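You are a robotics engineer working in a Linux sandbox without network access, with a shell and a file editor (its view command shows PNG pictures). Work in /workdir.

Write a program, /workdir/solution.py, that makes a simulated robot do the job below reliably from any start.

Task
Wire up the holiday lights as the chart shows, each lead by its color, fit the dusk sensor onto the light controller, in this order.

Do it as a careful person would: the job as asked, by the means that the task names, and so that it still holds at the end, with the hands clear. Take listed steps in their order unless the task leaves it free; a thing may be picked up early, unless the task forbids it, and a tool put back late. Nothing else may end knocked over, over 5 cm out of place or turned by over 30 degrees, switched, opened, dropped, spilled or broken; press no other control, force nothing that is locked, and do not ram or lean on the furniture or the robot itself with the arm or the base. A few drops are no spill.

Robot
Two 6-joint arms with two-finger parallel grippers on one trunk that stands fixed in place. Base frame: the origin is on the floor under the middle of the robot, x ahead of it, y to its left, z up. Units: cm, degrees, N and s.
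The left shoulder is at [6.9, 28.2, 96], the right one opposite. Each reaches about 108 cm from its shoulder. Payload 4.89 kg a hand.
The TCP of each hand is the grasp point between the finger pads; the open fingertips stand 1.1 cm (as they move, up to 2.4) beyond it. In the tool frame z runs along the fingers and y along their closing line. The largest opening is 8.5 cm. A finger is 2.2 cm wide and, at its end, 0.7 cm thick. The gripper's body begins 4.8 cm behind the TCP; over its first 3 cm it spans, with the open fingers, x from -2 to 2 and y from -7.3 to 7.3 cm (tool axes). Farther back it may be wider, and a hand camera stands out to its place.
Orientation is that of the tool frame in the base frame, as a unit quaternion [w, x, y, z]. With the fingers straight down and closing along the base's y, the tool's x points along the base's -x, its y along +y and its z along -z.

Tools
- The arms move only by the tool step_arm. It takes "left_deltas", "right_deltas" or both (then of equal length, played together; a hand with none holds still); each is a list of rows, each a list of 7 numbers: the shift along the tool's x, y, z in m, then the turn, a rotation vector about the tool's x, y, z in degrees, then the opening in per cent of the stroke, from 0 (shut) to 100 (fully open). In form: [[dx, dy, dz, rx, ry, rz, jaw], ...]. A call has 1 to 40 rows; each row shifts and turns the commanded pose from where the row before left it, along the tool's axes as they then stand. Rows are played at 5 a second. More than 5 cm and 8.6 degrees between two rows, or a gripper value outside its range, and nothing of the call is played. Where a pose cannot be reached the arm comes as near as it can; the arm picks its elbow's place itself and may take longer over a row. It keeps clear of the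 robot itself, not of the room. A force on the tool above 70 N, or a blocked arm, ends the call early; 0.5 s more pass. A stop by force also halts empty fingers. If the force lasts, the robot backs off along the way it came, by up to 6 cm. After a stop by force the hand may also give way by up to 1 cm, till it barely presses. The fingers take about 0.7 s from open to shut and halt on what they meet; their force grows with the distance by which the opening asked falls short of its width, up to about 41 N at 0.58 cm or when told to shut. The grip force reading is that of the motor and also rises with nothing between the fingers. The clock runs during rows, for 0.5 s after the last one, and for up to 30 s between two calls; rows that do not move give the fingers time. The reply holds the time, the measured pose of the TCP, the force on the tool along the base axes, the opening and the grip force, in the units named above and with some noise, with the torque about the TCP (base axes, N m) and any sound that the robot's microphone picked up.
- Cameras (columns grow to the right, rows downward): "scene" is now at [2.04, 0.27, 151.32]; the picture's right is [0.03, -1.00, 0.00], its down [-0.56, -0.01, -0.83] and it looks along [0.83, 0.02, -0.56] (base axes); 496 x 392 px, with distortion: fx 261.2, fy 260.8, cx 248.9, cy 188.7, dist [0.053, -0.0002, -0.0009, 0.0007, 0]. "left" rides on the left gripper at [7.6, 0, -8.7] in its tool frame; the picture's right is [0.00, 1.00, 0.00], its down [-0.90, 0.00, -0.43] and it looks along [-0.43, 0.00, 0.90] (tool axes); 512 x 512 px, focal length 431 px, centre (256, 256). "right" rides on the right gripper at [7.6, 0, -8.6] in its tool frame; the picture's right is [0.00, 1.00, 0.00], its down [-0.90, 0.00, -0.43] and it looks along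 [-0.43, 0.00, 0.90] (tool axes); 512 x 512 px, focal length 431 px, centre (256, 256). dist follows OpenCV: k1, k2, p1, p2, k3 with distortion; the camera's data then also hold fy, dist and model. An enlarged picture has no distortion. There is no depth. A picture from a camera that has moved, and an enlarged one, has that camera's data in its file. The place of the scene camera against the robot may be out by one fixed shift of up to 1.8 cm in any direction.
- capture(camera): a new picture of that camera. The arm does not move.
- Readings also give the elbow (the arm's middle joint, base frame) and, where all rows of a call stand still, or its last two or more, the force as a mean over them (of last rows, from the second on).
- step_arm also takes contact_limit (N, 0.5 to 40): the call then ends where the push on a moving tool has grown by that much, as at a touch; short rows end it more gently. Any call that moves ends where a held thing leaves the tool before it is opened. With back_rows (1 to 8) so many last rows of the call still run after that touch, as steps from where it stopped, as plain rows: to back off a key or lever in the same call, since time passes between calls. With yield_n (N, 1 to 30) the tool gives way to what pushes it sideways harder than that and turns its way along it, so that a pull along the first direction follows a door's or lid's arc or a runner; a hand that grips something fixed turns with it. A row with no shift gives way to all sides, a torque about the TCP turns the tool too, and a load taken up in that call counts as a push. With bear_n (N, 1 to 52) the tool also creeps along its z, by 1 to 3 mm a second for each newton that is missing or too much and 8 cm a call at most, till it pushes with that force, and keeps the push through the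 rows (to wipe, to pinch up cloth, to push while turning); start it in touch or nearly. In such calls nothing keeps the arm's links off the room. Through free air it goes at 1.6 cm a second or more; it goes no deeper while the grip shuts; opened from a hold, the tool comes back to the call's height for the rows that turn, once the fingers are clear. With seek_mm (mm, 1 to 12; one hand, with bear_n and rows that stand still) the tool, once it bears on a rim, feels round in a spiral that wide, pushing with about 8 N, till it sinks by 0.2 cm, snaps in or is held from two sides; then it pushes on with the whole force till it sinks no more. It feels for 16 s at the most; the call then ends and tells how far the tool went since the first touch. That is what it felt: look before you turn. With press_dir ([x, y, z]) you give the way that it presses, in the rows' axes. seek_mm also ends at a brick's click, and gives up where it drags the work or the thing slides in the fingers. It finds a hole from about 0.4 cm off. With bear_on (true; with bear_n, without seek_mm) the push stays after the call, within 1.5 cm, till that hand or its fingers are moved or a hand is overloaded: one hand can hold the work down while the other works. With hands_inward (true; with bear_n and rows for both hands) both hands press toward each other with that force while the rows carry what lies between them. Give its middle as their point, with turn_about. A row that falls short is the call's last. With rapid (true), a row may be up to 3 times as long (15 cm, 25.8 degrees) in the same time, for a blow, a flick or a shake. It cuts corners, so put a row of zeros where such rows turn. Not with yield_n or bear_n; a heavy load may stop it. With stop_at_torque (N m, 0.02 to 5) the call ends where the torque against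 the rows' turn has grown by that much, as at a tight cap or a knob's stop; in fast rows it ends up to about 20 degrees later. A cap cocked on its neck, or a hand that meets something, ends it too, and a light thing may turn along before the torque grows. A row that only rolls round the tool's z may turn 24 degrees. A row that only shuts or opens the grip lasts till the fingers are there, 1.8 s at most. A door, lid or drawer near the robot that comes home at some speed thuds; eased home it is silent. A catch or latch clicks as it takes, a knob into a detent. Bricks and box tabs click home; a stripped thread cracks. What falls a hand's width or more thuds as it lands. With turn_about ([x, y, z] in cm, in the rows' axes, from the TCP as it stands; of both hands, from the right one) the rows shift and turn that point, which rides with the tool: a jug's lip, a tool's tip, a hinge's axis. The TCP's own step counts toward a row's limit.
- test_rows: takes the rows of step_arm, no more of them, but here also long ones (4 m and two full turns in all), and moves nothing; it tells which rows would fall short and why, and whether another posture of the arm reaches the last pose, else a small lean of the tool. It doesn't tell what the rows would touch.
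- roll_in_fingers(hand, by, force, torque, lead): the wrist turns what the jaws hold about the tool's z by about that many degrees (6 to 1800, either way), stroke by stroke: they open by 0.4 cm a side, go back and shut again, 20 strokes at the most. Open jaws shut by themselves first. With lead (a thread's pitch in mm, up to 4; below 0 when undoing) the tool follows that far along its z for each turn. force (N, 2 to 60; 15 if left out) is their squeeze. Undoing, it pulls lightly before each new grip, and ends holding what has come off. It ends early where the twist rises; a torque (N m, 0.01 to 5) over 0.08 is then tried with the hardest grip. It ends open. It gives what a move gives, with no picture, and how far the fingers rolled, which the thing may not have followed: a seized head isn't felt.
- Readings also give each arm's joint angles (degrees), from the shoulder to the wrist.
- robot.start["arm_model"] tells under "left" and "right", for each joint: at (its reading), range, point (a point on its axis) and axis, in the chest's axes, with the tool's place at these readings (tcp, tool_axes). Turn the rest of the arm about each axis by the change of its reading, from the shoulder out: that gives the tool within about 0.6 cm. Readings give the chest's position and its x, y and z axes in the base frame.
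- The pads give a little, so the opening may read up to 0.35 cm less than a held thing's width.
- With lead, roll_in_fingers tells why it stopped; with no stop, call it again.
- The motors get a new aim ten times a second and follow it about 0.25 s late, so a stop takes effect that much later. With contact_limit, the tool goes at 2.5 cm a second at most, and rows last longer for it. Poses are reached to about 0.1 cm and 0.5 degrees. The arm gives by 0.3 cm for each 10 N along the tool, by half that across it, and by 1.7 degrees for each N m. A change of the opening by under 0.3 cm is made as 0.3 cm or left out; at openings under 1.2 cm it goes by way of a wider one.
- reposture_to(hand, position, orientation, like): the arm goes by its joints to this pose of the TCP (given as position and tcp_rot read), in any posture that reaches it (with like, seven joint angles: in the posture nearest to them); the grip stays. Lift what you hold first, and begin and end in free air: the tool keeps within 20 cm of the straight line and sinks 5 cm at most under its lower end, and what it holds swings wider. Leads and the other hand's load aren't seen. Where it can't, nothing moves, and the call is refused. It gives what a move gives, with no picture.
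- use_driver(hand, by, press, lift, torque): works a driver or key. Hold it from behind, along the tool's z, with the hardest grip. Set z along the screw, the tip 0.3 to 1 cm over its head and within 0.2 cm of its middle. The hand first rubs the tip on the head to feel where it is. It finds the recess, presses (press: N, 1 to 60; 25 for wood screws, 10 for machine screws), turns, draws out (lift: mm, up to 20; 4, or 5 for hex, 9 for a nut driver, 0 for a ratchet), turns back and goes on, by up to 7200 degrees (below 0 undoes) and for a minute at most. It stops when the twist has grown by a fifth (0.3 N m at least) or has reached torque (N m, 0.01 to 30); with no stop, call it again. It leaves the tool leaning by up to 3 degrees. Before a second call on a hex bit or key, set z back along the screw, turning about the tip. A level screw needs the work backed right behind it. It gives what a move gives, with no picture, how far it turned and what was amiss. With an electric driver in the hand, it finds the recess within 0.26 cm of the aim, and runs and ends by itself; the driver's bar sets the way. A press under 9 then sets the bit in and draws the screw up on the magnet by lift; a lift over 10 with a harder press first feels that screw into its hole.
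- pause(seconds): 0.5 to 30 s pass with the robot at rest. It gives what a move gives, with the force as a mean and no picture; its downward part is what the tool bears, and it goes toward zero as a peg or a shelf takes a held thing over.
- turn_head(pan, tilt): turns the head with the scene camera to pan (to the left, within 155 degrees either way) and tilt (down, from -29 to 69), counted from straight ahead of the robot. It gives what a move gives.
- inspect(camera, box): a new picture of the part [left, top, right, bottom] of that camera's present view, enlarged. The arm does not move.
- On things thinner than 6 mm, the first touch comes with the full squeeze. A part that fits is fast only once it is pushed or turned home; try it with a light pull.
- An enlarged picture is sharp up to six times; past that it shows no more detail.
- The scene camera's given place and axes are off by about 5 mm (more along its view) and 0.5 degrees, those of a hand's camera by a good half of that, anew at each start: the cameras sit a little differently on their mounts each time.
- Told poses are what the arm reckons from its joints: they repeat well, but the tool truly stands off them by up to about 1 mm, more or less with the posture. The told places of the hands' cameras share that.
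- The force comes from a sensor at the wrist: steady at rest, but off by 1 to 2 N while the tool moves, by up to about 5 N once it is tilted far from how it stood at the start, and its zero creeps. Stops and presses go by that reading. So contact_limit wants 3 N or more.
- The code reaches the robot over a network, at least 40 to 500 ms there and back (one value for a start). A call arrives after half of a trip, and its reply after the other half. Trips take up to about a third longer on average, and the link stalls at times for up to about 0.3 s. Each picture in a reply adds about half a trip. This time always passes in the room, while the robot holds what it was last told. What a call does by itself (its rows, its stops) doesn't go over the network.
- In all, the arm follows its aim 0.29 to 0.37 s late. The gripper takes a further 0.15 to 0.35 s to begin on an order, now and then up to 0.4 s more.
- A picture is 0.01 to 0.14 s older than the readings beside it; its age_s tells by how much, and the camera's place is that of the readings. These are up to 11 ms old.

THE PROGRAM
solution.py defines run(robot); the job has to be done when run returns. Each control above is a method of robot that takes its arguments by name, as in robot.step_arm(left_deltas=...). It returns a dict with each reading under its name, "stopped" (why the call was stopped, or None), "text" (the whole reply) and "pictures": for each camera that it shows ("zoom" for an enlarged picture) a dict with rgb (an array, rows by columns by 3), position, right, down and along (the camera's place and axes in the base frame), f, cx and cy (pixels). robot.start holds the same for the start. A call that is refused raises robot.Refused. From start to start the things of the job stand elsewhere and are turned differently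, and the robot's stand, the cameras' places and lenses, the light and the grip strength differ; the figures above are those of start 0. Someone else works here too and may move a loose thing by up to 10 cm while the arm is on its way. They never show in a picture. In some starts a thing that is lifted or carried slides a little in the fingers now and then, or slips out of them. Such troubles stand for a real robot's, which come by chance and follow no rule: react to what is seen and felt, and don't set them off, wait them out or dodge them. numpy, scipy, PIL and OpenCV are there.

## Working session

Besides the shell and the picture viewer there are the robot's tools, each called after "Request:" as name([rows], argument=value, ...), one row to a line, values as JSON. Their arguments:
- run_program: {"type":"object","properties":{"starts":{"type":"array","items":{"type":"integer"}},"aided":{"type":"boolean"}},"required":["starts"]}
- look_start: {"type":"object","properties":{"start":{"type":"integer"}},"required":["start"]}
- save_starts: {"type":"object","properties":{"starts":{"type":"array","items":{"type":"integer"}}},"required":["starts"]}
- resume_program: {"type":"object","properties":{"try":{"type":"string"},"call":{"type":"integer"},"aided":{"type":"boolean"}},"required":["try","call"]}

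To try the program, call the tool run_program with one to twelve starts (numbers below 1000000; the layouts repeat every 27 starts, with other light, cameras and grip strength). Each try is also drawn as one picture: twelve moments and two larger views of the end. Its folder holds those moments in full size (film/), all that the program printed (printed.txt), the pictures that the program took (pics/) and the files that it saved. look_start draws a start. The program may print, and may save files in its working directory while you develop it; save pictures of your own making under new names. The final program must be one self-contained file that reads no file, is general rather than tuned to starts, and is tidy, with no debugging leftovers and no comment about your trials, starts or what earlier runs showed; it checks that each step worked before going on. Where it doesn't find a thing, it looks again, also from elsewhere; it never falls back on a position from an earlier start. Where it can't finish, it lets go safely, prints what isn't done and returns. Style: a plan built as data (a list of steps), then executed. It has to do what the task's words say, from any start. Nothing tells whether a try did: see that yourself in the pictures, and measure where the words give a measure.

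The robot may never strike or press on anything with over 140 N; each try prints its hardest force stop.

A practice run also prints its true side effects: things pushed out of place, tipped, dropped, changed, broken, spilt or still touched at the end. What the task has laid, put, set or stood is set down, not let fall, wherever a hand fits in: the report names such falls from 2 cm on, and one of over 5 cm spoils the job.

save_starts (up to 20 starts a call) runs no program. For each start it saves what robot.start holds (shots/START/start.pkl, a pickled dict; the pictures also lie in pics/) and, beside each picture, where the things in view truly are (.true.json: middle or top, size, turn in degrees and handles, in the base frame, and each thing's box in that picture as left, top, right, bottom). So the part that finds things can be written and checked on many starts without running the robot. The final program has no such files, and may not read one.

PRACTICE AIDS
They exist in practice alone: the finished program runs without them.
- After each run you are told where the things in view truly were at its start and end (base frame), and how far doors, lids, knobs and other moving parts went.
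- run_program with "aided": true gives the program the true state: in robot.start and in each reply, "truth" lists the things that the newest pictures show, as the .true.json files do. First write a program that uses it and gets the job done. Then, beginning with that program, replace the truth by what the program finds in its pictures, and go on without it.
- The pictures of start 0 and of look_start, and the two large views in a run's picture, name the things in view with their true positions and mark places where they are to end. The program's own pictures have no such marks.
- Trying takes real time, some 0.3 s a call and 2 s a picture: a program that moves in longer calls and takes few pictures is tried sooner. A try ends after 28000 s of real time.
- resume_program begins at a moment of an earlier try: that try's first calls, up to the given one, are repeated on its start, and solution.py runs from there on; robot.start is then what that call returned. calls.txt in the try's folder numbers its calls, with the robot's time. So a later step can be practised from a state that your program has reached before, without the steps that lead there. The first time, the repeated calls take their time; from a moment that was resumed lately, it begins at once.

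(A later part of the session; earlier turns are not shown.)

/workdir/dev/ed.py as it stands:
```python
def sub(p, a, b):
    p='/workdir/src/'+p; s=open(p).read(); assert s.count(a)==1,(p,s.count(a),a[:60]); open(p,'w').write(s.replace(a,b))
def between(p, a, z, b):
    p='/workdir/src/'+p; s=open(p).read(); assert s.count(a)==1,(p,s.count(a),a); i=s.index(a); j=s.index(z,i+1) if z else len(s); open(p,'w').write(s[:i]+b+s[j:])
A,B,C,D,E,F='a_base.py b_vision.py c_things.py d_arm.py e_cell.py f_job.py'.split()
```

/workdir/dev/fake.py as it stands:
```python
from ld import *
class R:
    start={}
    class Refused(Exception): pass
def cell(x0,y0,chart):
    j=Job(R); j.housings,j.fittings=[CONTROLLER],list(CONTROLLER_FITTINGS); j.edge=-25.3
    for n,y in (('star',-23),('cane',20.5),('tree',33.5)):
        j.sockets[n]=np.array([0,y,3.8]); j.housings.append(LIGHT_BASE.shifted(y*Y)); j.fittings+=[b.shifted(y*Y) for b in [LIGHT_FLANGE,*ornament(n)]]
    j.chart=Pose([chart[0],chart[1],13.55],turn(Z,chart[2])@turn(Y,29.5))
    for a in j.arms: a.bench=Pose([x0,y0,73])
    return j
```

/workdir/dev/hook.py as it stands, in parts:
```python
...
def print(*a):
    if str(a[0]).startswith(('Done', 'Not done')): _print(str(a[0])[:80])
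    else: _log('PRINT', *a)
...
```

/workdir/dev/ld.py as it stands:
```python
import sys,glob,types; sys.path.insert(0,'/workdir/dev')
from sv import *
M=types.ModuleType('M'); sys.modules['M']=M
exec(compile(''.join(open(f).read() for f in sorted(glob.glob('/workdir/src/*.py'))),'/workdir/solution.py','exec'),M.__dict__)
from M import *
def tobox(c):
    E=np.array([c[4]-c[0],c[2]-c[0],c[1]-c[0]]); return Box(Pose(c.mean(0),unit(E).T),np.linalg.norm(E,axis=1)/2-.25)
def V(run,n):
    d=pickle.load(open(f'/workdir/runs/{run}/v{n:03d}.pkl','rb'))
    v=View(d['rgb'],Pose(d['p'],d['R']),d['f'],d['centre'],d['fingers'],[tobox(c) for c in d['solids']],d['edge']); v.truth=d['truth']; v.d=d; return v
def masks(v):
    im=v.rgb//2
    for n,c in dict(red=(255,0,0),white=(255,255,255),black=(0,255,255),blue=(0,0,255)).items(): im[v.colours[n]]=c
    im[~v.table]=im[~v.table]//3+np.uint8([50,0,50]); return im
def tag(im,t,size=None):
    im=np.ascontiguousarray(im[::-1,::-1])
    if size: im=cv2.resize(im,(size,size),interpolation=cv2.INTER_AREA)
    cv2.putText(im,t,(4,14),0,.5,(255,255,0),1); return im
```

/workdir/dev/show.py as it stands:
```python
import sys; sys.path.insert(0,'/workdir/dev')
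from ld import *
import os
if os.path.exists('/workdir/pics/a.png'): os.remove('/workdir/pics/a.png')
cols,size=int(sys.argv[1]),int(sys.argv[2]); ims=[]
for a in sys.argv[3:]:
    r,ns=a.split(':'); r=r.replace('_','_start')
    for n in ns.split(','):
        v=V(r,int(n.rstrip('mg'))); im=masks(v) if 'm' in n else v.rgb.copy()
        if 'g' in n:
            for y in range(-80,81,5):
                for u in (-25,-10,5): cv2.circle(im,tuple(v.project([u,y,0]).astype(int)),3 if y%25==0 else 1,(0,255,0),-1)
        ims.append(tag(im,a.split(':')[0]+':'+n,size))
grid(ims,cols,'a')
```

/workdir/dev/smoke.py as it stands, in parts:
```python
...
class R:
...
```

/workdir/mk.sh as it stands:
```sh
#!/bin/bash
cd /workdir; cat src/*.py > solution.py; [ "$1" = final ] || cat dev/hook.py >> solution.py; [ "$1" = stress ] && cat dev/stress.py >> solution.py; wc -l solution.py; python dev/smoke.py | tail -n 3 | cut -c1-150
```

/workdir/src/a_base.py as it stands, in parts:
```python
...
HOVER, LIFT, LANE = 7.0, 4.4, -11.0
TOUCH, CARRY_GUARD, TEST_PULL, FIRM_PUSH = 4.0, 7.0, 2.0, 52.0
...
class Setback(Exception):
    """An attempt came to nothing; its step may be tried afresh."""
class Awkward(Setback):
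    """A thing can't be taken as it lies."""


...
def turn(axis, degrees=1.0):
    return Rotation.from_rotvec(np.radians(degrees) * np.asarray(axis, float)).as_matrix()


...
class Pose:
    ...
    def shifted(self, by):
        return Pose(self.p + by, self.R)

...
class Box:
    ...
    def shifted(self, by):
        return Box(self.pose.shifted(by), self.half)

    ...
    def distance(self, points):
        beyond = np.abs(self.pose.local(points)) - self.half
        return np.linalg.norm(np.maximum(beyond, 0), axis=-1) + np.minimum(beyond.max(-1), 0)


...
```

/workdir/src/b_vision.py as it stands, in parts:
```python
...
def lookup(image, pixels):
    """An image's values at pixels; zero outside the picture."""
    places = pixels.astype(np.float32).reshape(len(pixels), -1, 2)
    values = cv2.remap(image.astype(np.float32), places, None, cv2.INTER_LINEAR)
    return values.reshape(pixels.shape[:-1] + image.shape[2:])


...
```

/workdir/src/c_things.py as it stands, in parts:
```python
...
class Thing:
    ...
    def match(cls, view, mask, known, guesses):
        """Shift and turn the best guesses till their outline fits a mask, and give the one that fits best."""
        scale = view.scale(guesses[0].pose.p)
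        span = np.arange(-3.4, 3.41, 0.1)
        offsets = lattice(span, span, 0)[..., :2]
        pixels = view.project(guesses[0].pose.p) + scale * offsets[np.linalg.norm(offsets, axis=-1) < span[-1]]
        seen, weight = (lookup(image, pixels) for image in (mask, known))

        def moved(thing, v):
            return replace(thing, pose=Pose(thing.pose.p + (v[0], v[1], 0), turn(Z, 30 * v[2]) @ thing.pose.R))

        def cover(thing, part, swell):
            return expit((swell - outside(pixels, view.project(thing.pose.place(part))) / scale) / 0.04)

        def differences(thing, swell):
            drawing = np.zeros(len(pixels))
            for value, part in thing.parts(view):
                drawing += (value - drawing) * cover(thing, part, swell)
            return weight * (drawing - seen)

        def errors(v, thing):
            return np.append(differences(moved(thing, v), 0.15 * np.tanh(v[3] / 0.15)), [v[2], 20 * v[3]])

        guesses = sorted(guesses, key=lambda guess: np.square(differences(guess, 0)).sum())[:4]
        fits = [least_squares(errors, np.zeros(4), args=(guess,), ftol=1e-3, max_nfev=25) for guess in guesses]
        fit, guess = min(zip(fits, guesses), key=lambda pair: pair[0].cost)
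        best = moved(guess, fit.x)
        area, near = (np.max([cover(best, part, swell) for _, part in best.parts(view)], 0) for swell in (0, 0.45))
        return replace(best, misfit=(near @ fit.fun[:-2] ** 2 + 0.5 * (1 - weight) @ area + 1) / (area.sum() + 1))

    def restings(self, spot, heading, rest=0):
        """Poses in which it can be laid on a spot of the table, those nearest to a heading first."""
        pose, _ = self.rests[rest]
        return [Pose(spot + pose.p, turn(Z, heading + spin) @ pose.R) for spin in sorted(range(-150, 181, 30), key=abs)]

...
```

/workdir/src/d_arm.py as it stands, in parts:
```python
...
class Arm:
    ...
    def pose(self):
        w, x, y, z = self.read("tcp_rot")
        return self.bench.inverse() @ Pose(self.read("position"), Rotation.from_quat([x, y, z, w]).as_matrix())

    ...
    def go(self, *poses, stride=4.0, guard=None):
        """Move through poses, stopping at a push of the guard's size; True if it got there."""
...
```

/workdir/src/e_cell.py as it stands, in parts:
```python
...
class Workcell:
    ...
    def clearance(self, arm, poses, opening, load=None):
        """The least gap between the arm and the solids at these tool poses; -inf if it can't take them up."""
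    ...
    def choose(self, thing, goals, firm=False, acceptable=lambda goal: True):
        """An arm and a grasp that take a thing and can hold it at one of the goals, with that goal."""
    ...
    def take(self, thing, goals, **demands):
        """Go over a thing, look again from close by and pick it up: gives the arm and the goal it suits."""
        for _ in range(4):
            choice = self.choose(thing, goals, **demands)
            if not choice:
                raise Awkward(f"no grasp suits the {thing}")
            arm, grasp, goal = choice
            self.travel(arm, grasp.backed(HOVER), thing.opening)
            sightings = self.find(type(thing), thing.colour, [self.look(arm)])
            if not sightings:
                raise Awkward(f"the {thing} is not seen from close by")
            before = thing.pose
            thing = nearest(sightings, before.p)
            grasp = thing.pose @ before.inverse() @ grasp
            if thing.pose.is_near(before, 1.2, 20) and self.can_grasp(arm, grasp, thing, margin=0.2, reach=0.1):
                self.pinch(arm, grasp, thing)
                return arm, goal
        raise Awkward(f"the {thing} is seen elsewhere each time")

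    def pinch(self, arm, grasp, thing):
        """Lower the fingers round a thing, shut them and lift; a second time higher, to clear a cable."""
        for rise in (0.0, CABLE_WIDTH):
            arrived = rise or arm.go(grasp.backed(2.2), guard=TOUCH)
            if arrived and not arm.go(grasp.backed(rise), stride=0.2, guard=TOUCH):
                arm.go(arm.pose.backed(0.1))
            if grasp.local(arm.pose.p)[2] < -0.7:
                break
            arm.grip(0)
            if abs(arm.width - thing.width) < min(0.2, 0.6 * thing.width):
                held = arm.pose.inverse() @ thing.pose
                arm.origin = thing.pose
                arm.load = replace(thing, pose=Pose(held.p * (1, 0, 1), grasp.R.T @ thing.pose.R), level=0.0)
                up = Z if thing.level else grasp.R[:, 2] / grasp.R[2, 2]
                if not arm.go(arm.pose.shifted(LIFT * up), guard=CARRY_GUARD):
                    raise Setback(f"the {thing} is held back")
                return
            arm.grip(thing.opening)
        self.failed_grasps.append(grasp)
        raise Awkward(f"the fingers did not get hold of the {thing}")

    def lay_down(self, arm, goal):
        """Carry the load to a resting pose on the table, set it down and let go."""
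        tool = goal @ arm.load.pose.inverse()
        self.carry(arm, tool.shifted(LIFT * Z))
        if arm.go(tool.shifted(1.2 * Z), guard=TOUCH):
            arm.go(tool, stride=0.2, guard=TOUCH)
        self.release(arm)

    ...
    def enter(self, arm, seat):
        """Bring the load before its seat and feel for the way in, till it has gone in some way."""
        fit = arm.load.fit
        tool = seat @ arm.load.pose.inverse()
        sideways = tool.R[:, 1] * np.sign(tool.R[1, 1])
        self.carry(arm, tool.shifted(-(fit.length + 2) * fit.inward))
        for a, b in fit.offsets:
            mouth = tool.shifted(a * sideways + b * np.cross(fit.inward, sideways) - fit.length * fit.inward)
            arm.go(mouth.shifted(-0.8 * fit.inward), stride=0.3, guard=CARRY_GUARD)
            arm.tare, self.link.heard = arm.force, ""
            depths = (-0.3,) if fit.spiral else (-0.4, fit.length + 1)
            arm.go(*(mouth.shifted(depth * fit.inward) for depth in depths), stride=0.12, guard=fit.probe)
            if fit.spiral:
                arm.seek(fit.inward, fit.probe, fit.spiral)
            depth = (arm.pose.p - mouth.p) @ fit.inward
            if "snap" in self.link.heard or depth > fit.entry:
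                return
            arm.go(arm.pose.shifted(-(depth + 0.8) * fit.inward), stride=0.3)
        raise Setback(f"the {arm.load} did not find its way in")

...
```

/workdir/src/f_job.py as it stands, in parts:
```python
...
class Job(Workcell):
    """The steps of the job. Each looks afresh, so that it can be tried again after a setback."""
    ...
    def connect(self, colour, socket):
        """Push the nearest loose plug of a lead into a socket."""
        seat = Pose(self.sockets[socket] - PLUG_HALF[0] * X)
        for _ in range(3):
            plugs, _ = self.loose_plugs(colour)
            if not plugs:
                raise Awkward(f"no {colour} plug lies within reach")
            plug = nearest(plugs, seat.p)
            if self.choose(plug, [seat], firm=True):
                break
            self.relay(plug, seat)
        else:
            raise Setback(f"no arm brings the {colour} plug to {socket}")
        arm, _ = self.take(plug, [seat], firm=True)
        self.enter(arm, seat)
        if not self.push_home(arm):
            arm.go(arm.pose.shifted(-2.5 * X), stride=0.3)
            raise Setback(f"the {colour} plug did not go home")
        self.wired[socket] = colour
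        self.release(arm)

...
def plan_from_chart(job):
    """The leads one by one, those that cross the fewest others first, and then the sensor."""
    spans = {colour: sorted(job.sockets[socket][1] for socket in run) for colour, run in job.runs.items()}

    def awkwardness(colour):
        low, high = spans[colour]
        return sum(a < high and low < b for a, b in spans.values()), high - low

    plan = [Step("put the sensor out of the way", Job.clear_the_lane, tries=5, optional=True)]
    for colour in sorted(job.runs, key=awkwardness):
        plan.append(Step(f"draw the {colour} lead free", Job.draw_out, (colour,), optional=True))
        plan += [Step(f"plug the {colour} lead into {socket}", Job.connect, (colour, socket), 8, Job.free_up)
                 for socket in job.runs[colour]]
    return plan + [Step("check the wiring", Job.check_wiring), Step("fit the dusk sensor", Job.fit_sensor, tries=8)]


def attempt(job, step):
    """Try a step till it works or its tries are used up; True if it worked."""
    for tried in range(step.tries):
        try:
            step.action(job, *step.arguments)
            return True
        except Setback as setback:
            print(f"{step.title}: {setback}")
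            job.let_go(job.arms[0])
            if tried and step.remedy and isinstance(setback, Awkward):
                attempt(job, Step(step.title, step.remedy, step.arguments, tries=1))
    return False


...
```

View /workdir/pics/a.png

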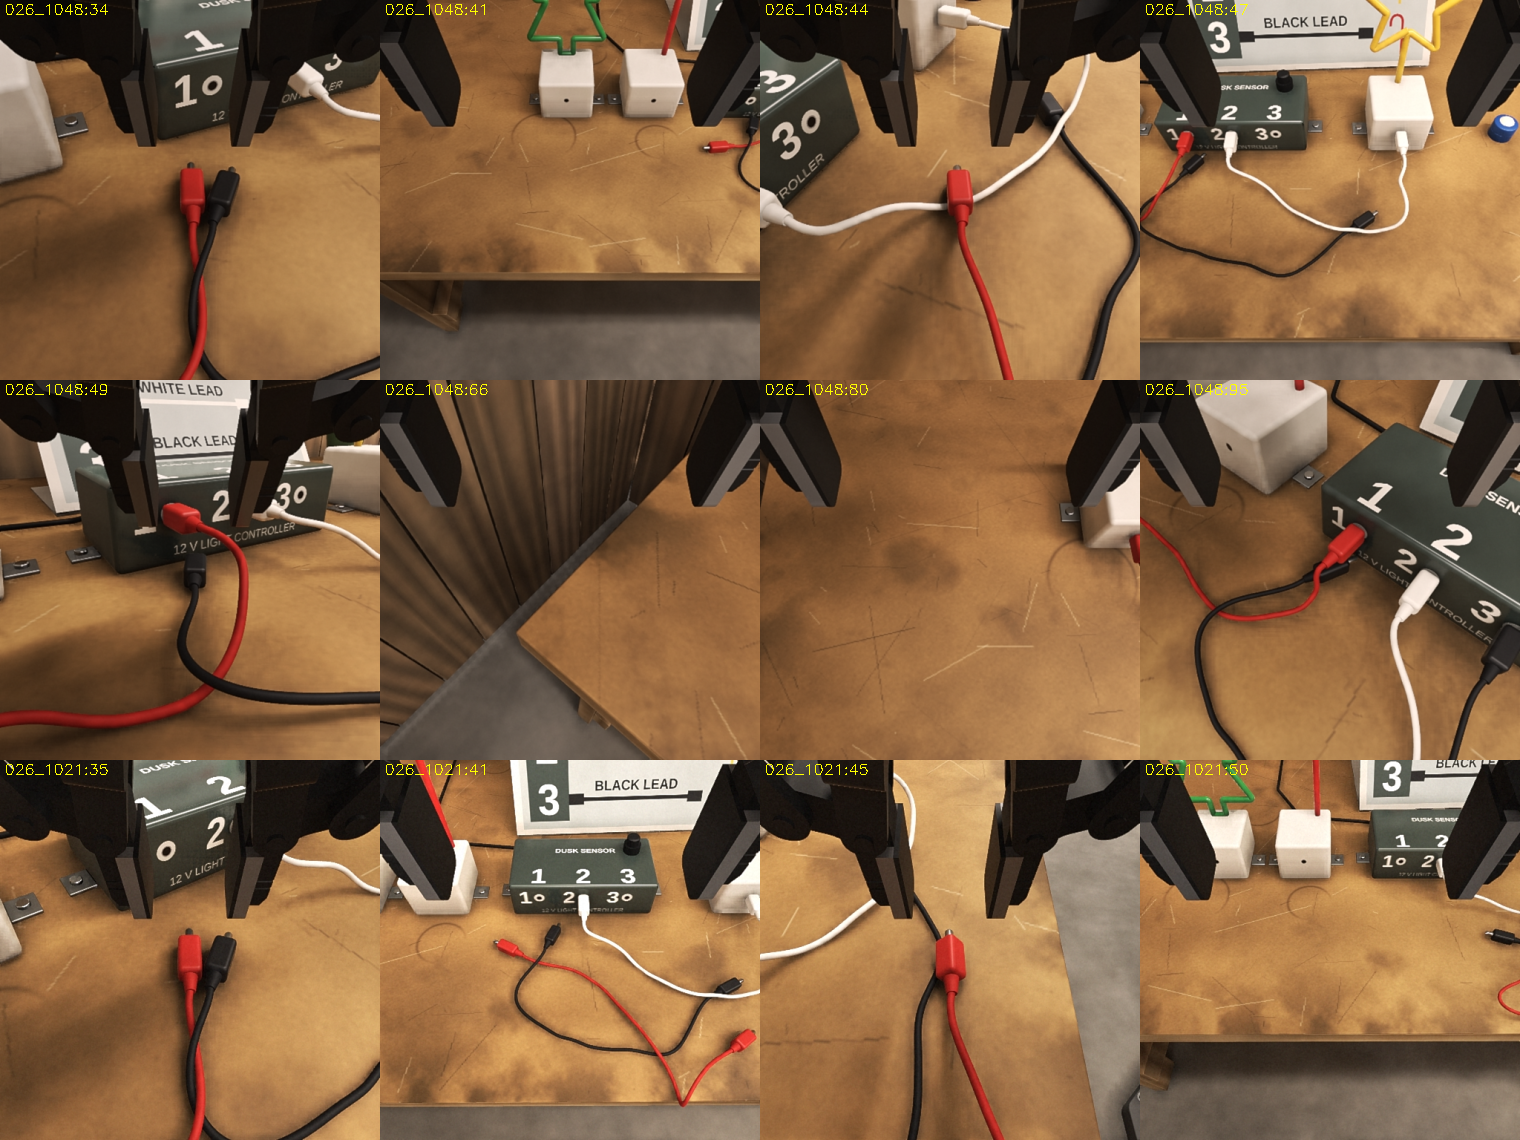

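```bash
cd /workdir; cat /tmp/t4.py; cat > /tmp/e1.py <<'EOF'
from ed import *
sub(E,'''                up = Z if thing.level else grasp.R[:, 2] / grasp.R[2, 2]
                if not arm.go(arm.pose.shifted(LIFT * up), guard=CARRY_GUARD):
                    raise Setback(f"the {thing} is held back")
''','''                if not arm.go(arm.pose.shifted(self.way_up(arm, grasp, thing)), guard=CARRY_GUARD):
                    self.failed_grasps.append(grasp)
                    raise Awkward(f"the {thing} is held back")
''')
sub(E,'''    def lay_down(self, arm, goal):''','''    def way_up(self, arm, grasp, thing):
        """The shift that lifts a thing: back along the fingers, or more steeply where it would scrape a housing."""
        def gap(shift):
            steps = np.outer(np.linspace(0.25, 1, 4), shift)
            beside = min(box.distance(thing.pose.p + steps).min() for box in self.housings) - thing.width / 2
            return min(beside, self.clearance(arm, map(grasp.shifted, steps), thing.width), 0.5)

        slant = grasp.R[:, 2] / grasp.R[2, 2] - Z
        return LIFT * Z if thing.level else max((LIFT * (Z + k * slant) for k in (1, 0.7, 0.4, 0)), key=gap)

    def lay_down(self, arm, goal):''')
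sub(E,'''raise Setback(f"the {arm.load} did not find its way in")''','''raise Awkward(f"the {arm.load} did not find its way in")''')
sub(F,'''raise Setback(f"the {colour} plug did not go home")''','''raise Awkward(f"the {colour} plug did not go home")''')
sub(A,'''"""A thing can't be taken as it lies."""''','''"""A setback that may come from the way a thing lies."""''')
sub(F,'''    for tried in range(step.tries):''','''    awkward = 0
    for _ in range(step.tries):''')
sub(F,'''            if tried and step.remedy and isinstance(setback, Awkward):
''','''            awkward += isinstance(setback, Awkward)
            if step.remedy and awkward == 2:
                awkward = 0
''')
sub(F,"(colour, socket), 8, Job.free_up)","(colour, socket), 11, Job.free_up)")
sub(C,'''        def moved(thing, v):
            return replace(thing, pose=Pose(thing.pose.p + (v[0], v[1], 0), turn(Z, 30 * v[2]) @ thing.pose.R))
''','''        def moved(thing, v):
            return replace(thing, pose=Pose(thing.pose.p + (v[0], v[1], 0), turn(Z, swing * v[2]) @ thing.pose.R))
''')
sub(C,'''        seen, weight = (lookup(image, pixels) for image in (mask, known))
''','''        seen, weight = (lookup(image, pixels) for image in (mask, known))
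        swing = 30 if len(guesses) > 1 else 0  # a single guess stands for a round outline
''')
EOF
cd dev; PYTHONPATH=. python /tmp/e1.py; cd ..; ./mk.sh
```

```text
import sys,time; sys.path.insert(0,'/workdir/dev')
from fake import *
seats = [Pose(POST_SEAT + SENSOR_HALF * Z, turn(Z, spin)) for spin in sorted(range(-165, 181, 15), key=abs)]
def d(c): return c and (c[0].name,c[1].p,round(bearing(-c[1].R[:,0])),round(np.degrees(np.arccos(-c[1].R[2,2]))),round(c[0].posture(c[1])[0],1),round(j.clearance(c[0],[c[1]],4.6),2))
for name,x0,y0,ch,p in (('6',88,5,(28.5,-5.3,-2),(16.35,-11.4)),('13',83,0,(31.9,-7.1,11),(14,-2)),('18',83,-20,(27.7,-2.7,-2),(13.4,-17)),('11',83,0,(29,-1.9,12),(26.2,-41.5)),('5',83,0,(31.9,-15,-14),(12.1,-12.1))):
    j=cell(x0,y0,ch); t=Sensor('blue',Pose([*p,1.4])); t0=time.time()
    print(name,d(j.choose(t,seats,firm=True)),d(j.choose(t,t.restings(np.array([6,-41,0]),0))),round(time.time()-t0,1))
1573 solution.py
undefined set() unused set()
Not done: calibrate the left hand; calibrate the right hand; survey the bench; m
```

```bash
cd /workdir; cat > /tmp/e1.py <<'EOF'
from ed import *
sub(E,'''            if not choice:
''','''            if not choice:
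                self.failed_grasps.clear()
''')
EOF
cd dev; PYTHONPATH=. python /tmp/e1.py; cd ..; ./mk.sh; cat >> /tmp/t4.py <<'EOF'
    c=j.choose(t,seats,firm=True) or j.choose(t,t.restings(np.array([6,-41,0]),0))
    print('   up',j.way_up(c[0],c[1],t))
EOF
python /tmp/t4.py; ./mk.sh stress
```

```text
1574 solution.py
undefined set() unused set()
Not done: calibrate the left hand; calibrate the right hand; survey the bench; m
6 None ('right', array([ 15.51, -11.37,   3.69]), 166, 40, np.float64(0.5), np.float64(0.71)) 2.4
   up [-3.74  0.12  4.4 ]
13 None ('right', array([13.51, -2.13,  3.9 ]), -2, 23, np.float64(2.0), np.float64(0.43)) 0.4
   up [-1.25 -0.32  4.4 ]
18 ('right', array([ 13.21, -16.48,   2.78]), 110, 25, np.float64(4.4), np.float64(0.72)) ('right', array([ 13.21, -16.48,   2.78]), 110, 25, np.float64(4.4), np.float64(0.72)) 0.3
   up [-0.7   1.93  4.4 ]
11 ('right', array([ 25.49, -41.5 ,   2.69]), 0, 33, np.float64(1.4), np.float64(0.84)) ('right', array([ 25.49, -41.5 ,   2.69]), 0, 33, np.float64(1.4), np.float64(0.84)) 0.0
   up [-2.86  0.    4.4 ]
5 None ('right', array([ 11.74, -11.8 ,   3.31]), -40, 21, np.float64(2.7), np.float64(0.51)) 0.3
   up [-0.52  0.43  4.4 ]
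1606 solution.py
undefined set() unused set()
Not done: calibrate the left hand; calibrate the right hand; survey the bench; m
```

Request:
run_program(starts=[1085,1082,1083,1084,1087,1088,1089,1090])

```text
start 1085: the program ran to its end; ended at 819 s after 316 calls; force stops 0; side effects: none; picture: runs/027_start1085/film.png
truly, at the start (base frame, cm): red lead middle [66.5, -5.6, 73.3]; red plug middle [73.1, 6.5, 73.7], turned -75.0 degrees; red plug middle [78.3, -12.8, 73.7], turned -75.0 degrees; white lead middle [65.2, 19.4, 73.3]; white plug middle [68.4, 32.8, 73.7], turned -60.0 degrees; white plug middle [78.5, 15.6, 73.7], turned -60.0 degrees; black lead middle [71.0, -28.3, 73.3]; black plug middle [79.4, -17.2, 73.7], turned -83.0 degrees; black plug middle [81.7, -37.1, 73.7], turned -83.0 degrees; light controller middle [88.0, 0.0, 77.2], turned -90.0 degrees
truly, at the end (base frame, cm): red lead middle [73.9, 19.6, 74.7]; white lead middle [75.0, -14.4, 74.9]; white plug middle [81.6, -23.0, 76.8], turned -90.0 degrees; black lead middle [74.5, 9.0, 74.7]; black plug middle [81.6, -6.0, 76.8], turned -91.0 degrees; light controller middle [88.0, 0.0, 77.2], turned -90.0 degrees
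Done.

start 1082: the program ran to its end; ended at 944 s after 400 calls; force stops 0; side effects: none; picture: runs/027_start1082/film.png
truly, at the start (base frame, cm): red lead middle [66.8, -3.1, 73.3]; red plug middle [76.3, 7.0, 73.7], turned -90.0 degrees; red plug middle [76.4, -13.0, 73.7], turned -90.0 degrees; white lead middle [58.8, 20.0, 73.0]; white plug middle [63.2, 33.1, 73.7], turned -65.0 degrees; white plug middle [71.6, 15.0, 73.7], turned -65.0 degrees; black lead middle [65.3, -25.9, 73.3]; black plug middle [77.3, -19.1, 73.7], turned -107.0 degrees; black plug middle [71.5, -38.2, 73.7], turned -107.0 degrees; light controller middle [88.0, 0.0, 77.2], turned -90.0 degrees; dusk sensor middle [91.0, -34.6, 74.4], turned 161.0 degrees
truly, at the end (base frame, cm): red lead middle [73.7, 19.7, 75.2]; white lead middle [76.0, -9.9, 76.2]; white plug middle [81.5, -22.9, 76.8], turned -93.0 degrees; black lead middle [74.4, 9.0, 74.8]; black plug middle [81.5, -6.0, 76.7], turned -91.0 degrees; light controller middle [88.0, 0.0, 77.2], turned -90.0 degrees
Done.

start 1083: the program ran to its end; ended at 1543 s after 622 calls; force stops 0; side effects: none; picture: runs/027_start1083/film.png
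truly, at the start (base frame, cm): red lead middle [63.2, -1.3, 73.3]; red plug middle [73.7, 6.1, 73.7], turned -97.0 degrees; red plug middle [71.2, -13.8, 73.7], turned -97.0 degrees; white lead middle [65.1, 27.1, 73.3]; white plug middle [77.6, 33.1, 73.7], turned -111.0 degrees; white plug middle [70.5, 14.3, 73.7], turned -111.0 degrees; black lead middle [57.6, -26.0, 72.7]; black plug middle [62.8, -13.2, 73.7], turned -69.0 degrees; black plug middle [70.1, -31.9, 73.7], turned -69.0 degrees; light controller middle [88.0, 0.0, 77.2], turned -90.0 degrees; dusk sensor middle [77.6, -23.9, 74.4], turned 126.0 degrees
truly, at the end (base frame, cm): red lead middle [73.6, 20.4, 75.1]; red plug middle [81.6, 33.5, 76.8], turned -90.0 degrees; red plug middle [81.6, 6.0, 76.8], turned -90.0 degrees; white lead middle [75.2, -8.7, 77.1]; white plug middle [81.6, -23.0, 76.8], turned -91.0 degrees; white plug middle [81.6, 0.0, 76.8], turned -90.0 degrees; black lead middle [68.4, 4.5, 74.4]; black plug middle [81.5, -5.9, 76.8], turned -93.0 degrees; black plug middle [68.2, 3.8, 74.3], turned -126.0 degrees; light controller middle [88.0, 0.0, 77.2], turned -90.0 degrees
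Not done: plug the black lead into cane; check the wiring; fit the dusk sensor

start 1084: the program ran to its end; ended at 958 s after 394 calls; force stops 0; side effects: none; picture: runs/027_start1084/film.png
truly, at the start (base frame, cm): red lead middle [62.4, -7.3, 73.3]; red plug middle [75.5, -2.9, 73.7], turned -118.0 degrees; red plug middle [66.2, -20.6, 73.7], turned -118.0 degrees; white lead middle [61.0, 20.7, 73.3]; white plug middle [73.2, 27.3, 73.7], turned -108.0 degrees; white plug middle [67.1, 8.3, 73.7], turned -108.0 degrees; black lead middle [67.8, -30.6, 73.3]; black plug middle [76.9, -18.2, 73.7], turned -90.0 degrees; black plug middle [76.9, -38.2, 73.7], turned -90.0 degrees; light controller middle [88.0, -10.0, 77.2], turned -90.0 degrees; dusk sensor middle [78.4, -30.8, 74.4], turned -146.0 degrees
truly, at the end (base frame, cm): red lead middle [74.0, 10.3, 74.5]; red plug middle [81.6, -4.0, 76.8], turned -90.0 degrees; white lead middle [74.3, -22.7, 75.7]; white plug middle [81.6, -33.0, 76.8], turned -91.0 degrees; black lead middle [73.9, -9.8, 75.0]; black plug middle [69.7, -9.2, 74.0], turned -8.0 degrees; light controller middle [88.0, -10.0, 77.2], turned -90.0 degrees
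Not done: plug the black lead into cane; check the wiring; fit the dusk sensor

start 1087: the program ran to its end; ended at 1101 s after 509 calls; force stops 0; side effects: none; picture: runs/027_start1087/film.png
truly, at the start (base frame, cm): red lead middle [66.3, -4.0, 73.3]; red plug middle [74.4, 7.2, 73.7], turned -82.0 degrees; red plug middle [77.1, -12.7, 73.7], turned -82.0 degrees; white lead middle [67.3, 27.8, 73.3]; white plug middle [77.5, 37.1, 73.7], turned -94.0 degrees; white plug middle [76.1, 17.2, 73.7], turned -94.0 degrees; black lead middle [56.3, -26.1, 72.7]; black plug middle [65.3, -15.7, 73.7], turned -88.0 degrees; black plug middle [66.1, -35.7, 73.7], turned -88.0 degrees; light controller middle [88.0, 0.0, 77.2], turned -90.0 degrees; dusk sensor middle [79.6, -40.5, 74.4], turned 139.0 degrees
truly, at the end (base frame, cm): red lead middle [66.9, -5.8, 73.3]; red plug middle [74.5, 7.1, 73.7], turned -73.0 degrees; red plug middle [77.4, -13.0, 73.7], turned -71.0 degrees; white lead middle [73.8, -12.3, 75.4]; white plug middle [77.3, -15.5, 74.3], turned -2.0 degrees; white plug middle [81.5, 0.0, 76.8], turned -90.0 degrees; black lead middle [56.1, -26.1, 72.7]; black plug middle [64.9, -16.8, 73.7], turned -97.0 degrees; black plug middle [66.1, -35.7, 73.7], turned -88.0 degrees; light controller middle [88.0, 0.0, 77.2], turned -90.0 degrees
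Not done: plug the white lead into star; plug the red lead into output 1; plug t

start 1088: the program ran to its end; ended at 980 s after 415 calls; force stops 0; side effects: hl sensor tipped; picture: runs/027_start1088/film.png
truly, at the start (base frame, cm): red lead middle [69.1, 6.3, 73.3]; red plug middle [81.3, 12.8, 73.7], turned -108.0 degrees; red plug middle [75.0, -6.2, 73.7], turned -108.0 degrees; white lead middle [68.4, 27.9, 73.3]; white plug middle [74.1, 40.5, 73.7], turned -71.0 degrees; white plug middle [80.7, 21.7, 73.7], turned -71.0 degrees; black lead middle [79.0, -21.6, 73.3]; black plug middle [86.4, -9.9, 73.7], turned -79.0 degrees; black plug middle [90.4, -29.5, 73.7], turned -79.0 degrees; light controller middle [93.0, 5.0, 77.2], turned -90.0 degrees
truly, at the end (base frame, cm): red lead middle [78.7, 24.8, 75.2]; white lead middle [77.9, -8.4, 74.8]; white plug middle [86.6, -18.0, 76.8], turned 90.0 degrees; black lead middle [79.4, 14.0, 74.9]; black plug middle [86.6, -1.0, 76.8], turned -91.0 degrees; light controller middle [93.0, 5.0, 77.2], turned -90.0 degrees
Not done: fit the dusk sensor

start 1089: the program ran to its end; ended at 1713 s after 853 calls; force stops 0; side effects: none; picture: runs/027_start1089/film.png
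truly, at the start (base frame, cm): red lead middle [66.4, 9.0, 73.3]; red plug middle [78.4, 15.8, 73.7], turned -107.0 degrees; red plug middle [72.6, -3.3, 73.7], turned -107.0 degrees; white lead middle [64.3, 18.8, 73.4]; white plug middle [72.6, 29.9, 73.7], turned -83.0 degrees; white plug middle [75.1, 10.0, 73.7], turned -84.0 degrees; black lead middle [66.2, -24.3, 73.3]; black plug middle [73.0, -12.3, 73.7], turned -76.0 degrees; black plug middle [77.9, -31.7, 73.7], turned -76.0 degrees; light controller middle [88.0, 5.0, 77.2], turned -90.0 degrees
truly, at the end (base frame, cm): red lead middle [73.7, 24.7, 75.1]; red plug middle [81.6, 38.4, 76.8], turned -89.0 degrees; red plug middle [81.6, 11.0, 76.8], turned -90.0 degrees; white lead middle [76.3, -4.2, 75.6]; white plug middle [81.6, -18.0, 76.8], turned -91.0 degrees; white plug middle [81.5, 4.9, 76.8], turned -88.0 degrees; black lead middle [68.5, 4.1, 74.3]; black plug middle [70.6, 0.1, 74.0], turned -92.0 degrees; light controller middle [88.0, 5.0, 77.2], turned -90.0 degrees
Not done: plug the black lead into cane; check the wiring; fit the dusk sensor

start 1090: the program ran to its end; ended at 840 s after 369 calls; force stops 0; side effects: none; picture: runs/027_start1090/film.png
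truly, at the start (base frame, cm): red lead middle [62.5, 3.7, 73.3]; red plug middle [66.7, 16.9, 73.7], turned -64.0 degrees; red plug middle [75.5, -1.1, 73.7], turned -64.0 degrees; white lead middle [65.3, 39.1, 73.3]; white plug middle [78.4, 43.5, 73.7], turned -118.0 degrees; white plug middle [69.0, 25.8, 73.7], turned -118.0 degrees; black lead middle [73.7, -29.4, 73.3]; black plug middle [77.9, -16.2, 73.7], turned -64.0 degrees; black plug middle [86.7, -34.2, 73.7], turned -64.0 degrees; light controller middle [88.0, 5.0, 77.2], turned -90.0 degrees; dusk sensor middle [76.5, -29.0, 74.4], turned -117.0 degrees
truly, at the end (base frame, cm): red lead middle [73.7, 24.8, 75.2]; red plug middle [81.6, 38.5, 76.8], turned -90.0 degrees; red plug middle [81.6, 11.0, 76.8], turned -91.0 degrees; white lead middle [72.5, -7.8, 75.1]; white plug middle [81.6, -18.0, 76.8], turned 90.0 degrees; white plug middle [81.6, 5.0, 76.8], turned -89.0 degrees; black lead middle [74.3, 14.0, 74.9]; black plug middle [81.6, -1.0, 76.8], turned -91.0 degrees; black plug middle [81.6, 25.5, 76.8], turned -90.0 degrees; light controller middle [88.0, 5.0, 77.2], turned -90.0 degrees
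Done.
```

```bash
cd /workdir; python dev/sum.py 027 | cut -c1-170
```

```text
027_start1082 ^ok1 TUG ^^
  !210 v30 white star: the white plug slipped out of the fingers; ^NO1 
  !272 v32 white star: the white plug did not go home; ^ok1 ^^ok1 ^ok1 ^^ok1 ^ok1 ^
  !750 v56 fit dusk sensor: INJECT slip [  4.45 -34.54   7.14]; 
  !757 v56 fit dusk sensor: the blue sensor slipped out of the fingers; ^+ ^^
  !865 v66 fit dusk sensor: INJECT slide [-0.46 -0.    0.19]; ok1
027_start1083 ^^ok1 ^ok1 ^^ok1 ^ok1 ^
  !441 v37 black output 3: INJECT slide [ 0.38 -0.    0.33]; NO1 
  !497 v37 black output 3: the black plug did not go home; ^ok3 TUG ^^NO1 
  !741 v44 black cane: the black plug did not go home; ^NO1 
  !844 v46 black cane: the black plug did not go home; TUG ^
  !904 v49 black cane: the left arm was stopped on its way; 
  !947 v51 black cane: INJECT slip [-17.21   0.01   7.45]; 
  !954 v51 black cane: the black plug slipped out of the fingers; 
  !994 v55 black cane: the fingers did not get hold of the black plug; + TUG ^^NO1 
  !1155 v65 black cane: the black plug did not go home; 
  !1216 v69 black cane: the fingers did not get hold of the black plug; TUG ^+ + TUG (re89)^
  !1399 v89 black cane: the left arm was stopped on its way; 
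  !1455 v93 black cane: the fingers did not get hold of the black plug; + TUG 
  !1537 v103 black cane: the black cable is seen elsewhere each time;
027_start1084 ^^ok1 ^ok1 ^^ok1 ^
  !358 v34 red tree: INJECT slide [-0.29 -0.   -0.41]; ok3 ^^ok1 TUG ^(re46)^NO1 
  !639 v46 black cane: the black plug did not go home; 
  !694 v51 black cane: the black plug is seen elsewhere each time; TUG (re55)^
  !727 v55 black cane: INJECT slip [-11.55  -0.72   7.04]; 
  !776 v57 black cane: the fingers did not get hold of the black plug; 
  !792 v59 black cane: the black plug is not seen from close by; TUG 
  !798 v60 black cane: no stretch of the black lead lies free; 
  !808 v62 black cane: the black plug is not seen from close by; 
  !852 v66 black cane: the fingers did not get hold of the black plug; TUG 
  !861 v67 black cane: no stretch of the black lead lies free; 
  !870 v69 black cane: the black plug is not seen from close by; + TUG 
  !888 v72 black cane: no stretch of the black lead lies free; 
  !896 v74 black cane: the black plug is not seen from close by; + TUG 
  !939 v79 black cane: the fingers did not get hold of the black cable; 
  !953 v81 black cane: the black plug is not seen from close by;
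027_start1085 ^ok1 ^
  !161 v26 white star: INJECT slip [-13.87  10.27   7.16]; 
  !168 v26 white star: the white plug slipped out of the fingers; ^ok1 ^^ok1 TUG ^^
  !401 v38 red tree: INJECT slide [ 0.47 -0.   -0.17]; ok1 ^^ok1 ^ok1 ^^ok1
027_start1087 
  !83 v22 put sensor out of way: INJECT slip [ -4.43 -40.54   5.08]; 
  !89 v22 put sensor out of way: the blue sensor slipped out of the fingers; ^^ok1 TUG ^^NO1 
  !309 v34 white star: the white plug did not go home; ^NO1 
  !382 v36 white star: the white plug did not go home; TUG ^
  !430 v39 white star: the right arm was stopped on its way; ^
  !462 v41 white star: INJECT slide [ 0.12 -0.    0.49]; NO1 
  !498 v41 white star: the white plug did not go home; ^NO1 
  !574 v43 white star: the white plug did not go home; TUG 
  !619 v46 white star: INJECT slip [-18.44  -7.92   7.  ]; 
  !625 v46 white star: the white cable slipped out of the fingers; ^NO1 
  !687 v48 white star: the white plug did not go home; 
  !726 v53 white star: the white plug is seen elsewhere each time; TUG 
  !756 v57 white star: the fingers did not get hold of the white cable; 
  !779 v59 white star: INJECT slip [-15.84  -4.53   4.81]; 
  !785 v59 white star: the white plug slipped out of the fingers; ^NO1 
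  !851 v61 white star: the white plug did not go home; ^NO1 
  !931 v63 white star: the white plug did not go home; TUG ^
  !1022 v70 white star: the fingers did not get hold of the white plug; + TUG ^
  !1087 v79 white star: the right arm was stopped on its way;
027_start1088 ^
  !106 v22 put sensor out of way: the blue sensor slipped out of the fingers; 
  !121 v25 put sensor out of way: no grasp suits the blue sensor; + + + ^^ok1 TUG ^
  !307 v42 white star: INJECT slip [-11.03 -19.87   6.95]; 
  !313 v42 white star: the white cable slipped out of the fingers; ^NO1 
  !387 v46 white star: the white plug did not go home; ^
  !432 v48 white star: INJECT slide [-0.26 -0.    0.42]; 
  !460 v48 white star: INJECT slip [ -3.52 -22.98   5.56]; 
  !466 v48 white star: the white plug slipped out of the fingers; ^ok1 ^^ok1 ^ok1 ^^ok1 ^ok2 
  !906 v74 fit dusk sensor: no grasp suits the blue sensor; + + + + + + +
027_start1089 ^^ok1 
  !202 v27 white star: INJECT slip [-15.42  26.7    7.12]; 
  !209 v27 white star: the white plug slipped out of the fingers; ^ok1 ^^ok1 ^ok1 ^^ok1 ^
  !594 v44 black cane: INJECT slip [-8.16 20.48  6.43]; 
  !601 v44 black cane: the black plug slipped out of the fingers; TUG ^
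  !724 v66 black cane: no black plug lies within reach; + TUG 
  !856 v99 black cane: no grasp suits the black cable; 
  !927 v119 black cane: no black plug lies within reach; + TUG 
  !1081 v158 black cane: no grasp suits the black cable; 
  !1156 v178 black cane: no black plug lies within reach; + TUG 
  !1296 v213 black cane: no grasp suits the black cable; 
  !1370 v233 black cane: no black plug lies within reach; + TUG 
  !1510 v268 black cane: no grasp suits the black cable; 
  !1576 v286 black cane: no black plug lies within reach; 
  !1660 v306 black cane: the black plug is not seen from close by; TUG ^
027_start1090 
  !81 v22 put sensor out of way: INJECT slip [ -7.37 -33.99   5.04]; 
  !88 v22 put sensor out of way: the blue sensor slipped out of the fingers; ^^ok1 TUG ^^
  !268 v34 white star: INJECT slide [ 0.14 -0.   -0.48]; NO1 
  !314 v34 white star: the white plug did not go home; ^ok1 ^^ok1 ^ok1 ^^ok1 ^ok1 ^ok1
```

```bash
cd /workdir; awk -F'[][]' '$2>=70 && $2<=125' runs/027_start1088/log.txt | cut -c1-200; awk -F'[][]' '$2>=185 && $2<=212' runs/027_start1082/log.txt | cut -c1-200; python dev/show.py 4 380 027_1088:22,23,24,73 027_1082:30,32 027_1083:44,103 027_1084:46,81 027_1087:34 027_1089:306
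```

```text
[72]     . r 8 [-19.62  -7.96  29.16] hd-0 tilt8 F [0.2 0.1 0.5] w 8.53  
[72]   look 20 right
[72]    found blue sensor [ -4.76 -22.37   1.4 ] hd0 up1 mis0.03
[72]    found blue sensor [ -4.73 -22.39   1.4 ] hd0 up1 mis0.03
[75]     . r 10 [-17.51 -41.03  29.23] hd0 tilt8 F [ 0.1 -0.4  0.5] w 8.53  
[75]   look 21 right
[75]  take blue sensor [ -4.76 -22.37   1.4 ] hd0 up1 mis0.03
[78]     . r 4 [-17.5  -40.99  29.22] hd0 tilt8 F [ 0.1 -0.3  0.2] w 4.64  
[81]     . r 9 [ -6.89 -22.39   9.61] hd-0 tilt15 F [-0.2  0.2  0.5] w 4.64  
[81]   look 22 right
[81]    found blue sensor [ -4.73 -22.44   1.4 ] hd0 up1 mis0.04
[84]     . r 3 [ -5.63 -22.42   5.05] hd0 tilt15 F [-0.1 -0.2  0.9] w 4.64  
[88]     . r 13 [ -5.07 -22.42   2.86] hd-0 tilt15 F [0. 0. 1.] w 4.64  
[90]     . r 4 [ -5.05 -22.41   2.84] hd-0 tilt15 F [-0.3 -0.5  0.7] w 3.36  
[93]     . r 3 [ -6.21 -22.4    7.23] hd-0 tilt15 F [-0.2 -0.1  0. ] w 3.36  
[93]  took right hold [ 0.06 -0.    1.47] goal [  6.6 -42.    1.4] 0
[105]     . r 18 [  4.3  -39.91   7.29] hd-0 tilt15 F [0.2 0.2 0.9] w 1.2  STOP stopped in row 16 (right hand): the held thing left the tool; the commanded pose is now the measured one
[106] SETBACK the blue sensor slipped out of the fingers
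[106] PRINT put the sensor out of the way: the blue sensor slipped out of the fingers
[106]  let_go
[109]     . r 4 [  4.3  -39.92   7.29] hd-0 tilt15 F [0.  0.  1.1] w 2.88  
[109] STEP put the sensor out of the way cpu3
[112]     . r 10 [-19.57 -36.05  29.16] hd-0 tilt8 F [ 0.4 -0.2  0.2] w 2.88  
[114]     . r 4 [-19.55 -36.06  29.14] hd-0 tilt8 F [ 0.4 -0.   0. ] w 8.53  
[114]   look 23 right
[117]     . r 9 [-19.65  -7.86  29.06] hd0 tilt8 F [-0.5 -0.7  1. ] w 8.53  
[117]   look 24 right
[117]    found blue sensor [  4.88 -36.05   1.4 ] hd180 up-1 mis0.01
[117]    found blue sensor [  4.75 -36.11   1.4 ] hd0 up1 mis0.33
[121]     . r 10 [-17.52 -41.12  29.13] hd-0 tilt8 F [-0.3  0.1  0.1] w 8.53  
[121]   look 25 right
[121]  take blue sensor [  4.88 -36.05   1.4 ] hd180 up-1 mis0.01
[121] SETBACK no grasp suits the blue sensor
[121] PRINT put the sensor out of the way: no grasp suits the blue sensor
[121]  let_go
[121] STEP put the sensor out of the way cpu5
[124]     . r 3 [-19.53 -35.94  29.09] hd0 tilt8 F [-0.4 -0.1  0.6] w 8.53  
[124]   look 26 right
[187]     . r 7 [-10.22  -6.56  15.15] hd40 tilt5 F [ 0.3 -0.1  0.7] w 8.52  
[187]   look 29 right
[187]    found white plug [-6.71 -3.38  0.7 ] hd48 up1 mis0.20
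[187]  take white plug [-6.87 -3.63  0.7 ] hd50 up1 mis0.18
[189]     . r 4 [-10.22  -6.55  15.15] hd40 tilt5 F [ 0.4 -0.2  0.6] w 2.88  
[191]     . r 3 [-8.54 -5.65  9.43] hd50 tilt15 F [ 0.3 -0.1  0.3] w 2.88  
[191]   look 30 right
[191]    found white plug [-6.61 -3.31  0.7 ] hd45 up1 mis0.20
[194]     . r 3 [-7.63 -4.33  4.84] hd45 tilt15 F [-0.4  0.1  0.7] w 2.88  
[198]     . r 13 [-7.21 -3.89  2.97] hd45 tilt15 F [-0.2 -0.1  2.4] w 2.88  STOP stopped in row 13 (right hand): the force on the tool changed by as much as was asked; the commanded pose now lies on t
[201]     . r 2 [-7.23 -3.9   3.02] hd45 tilt15 F [ 0.1 -0.1  1.4] w 2.88  
[204]     . r 4 [-7.22 -3.88  3.07] hd45 tilt15 F [-4.8  2.1  4.2] w 1.44  
[207]     . r 3 [-8.08 -4.7   7.34] hd45 tilt15 F [ 1.6  1.9 -2.7] w 1.48  
[207]  took right hold [-0.21 -0.    2.5 ] goal [ -1.4 -23.    3.8] 0
[208]     . r 3 [-10.03  -4.81   7.39] hd45 tilt15 F [ 1.  -1.   0.2] w 0.0  STOP stopped in row 2 (right hand): the held thing left the tool; the commanded pose is now the measured one
[210] SETBACK the white plug slipped out of the fingers
[210] PRINT plug the white lead into star: the white plug slipped out of the fingers
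[210]  let_go
[212]     . r 4 [-10.03  -4.8    7.39] hd45 tilt15 F [ 1.3 -1.   0. ] w 2.88  
[212] STEP plug the white lead into star cpu7
```

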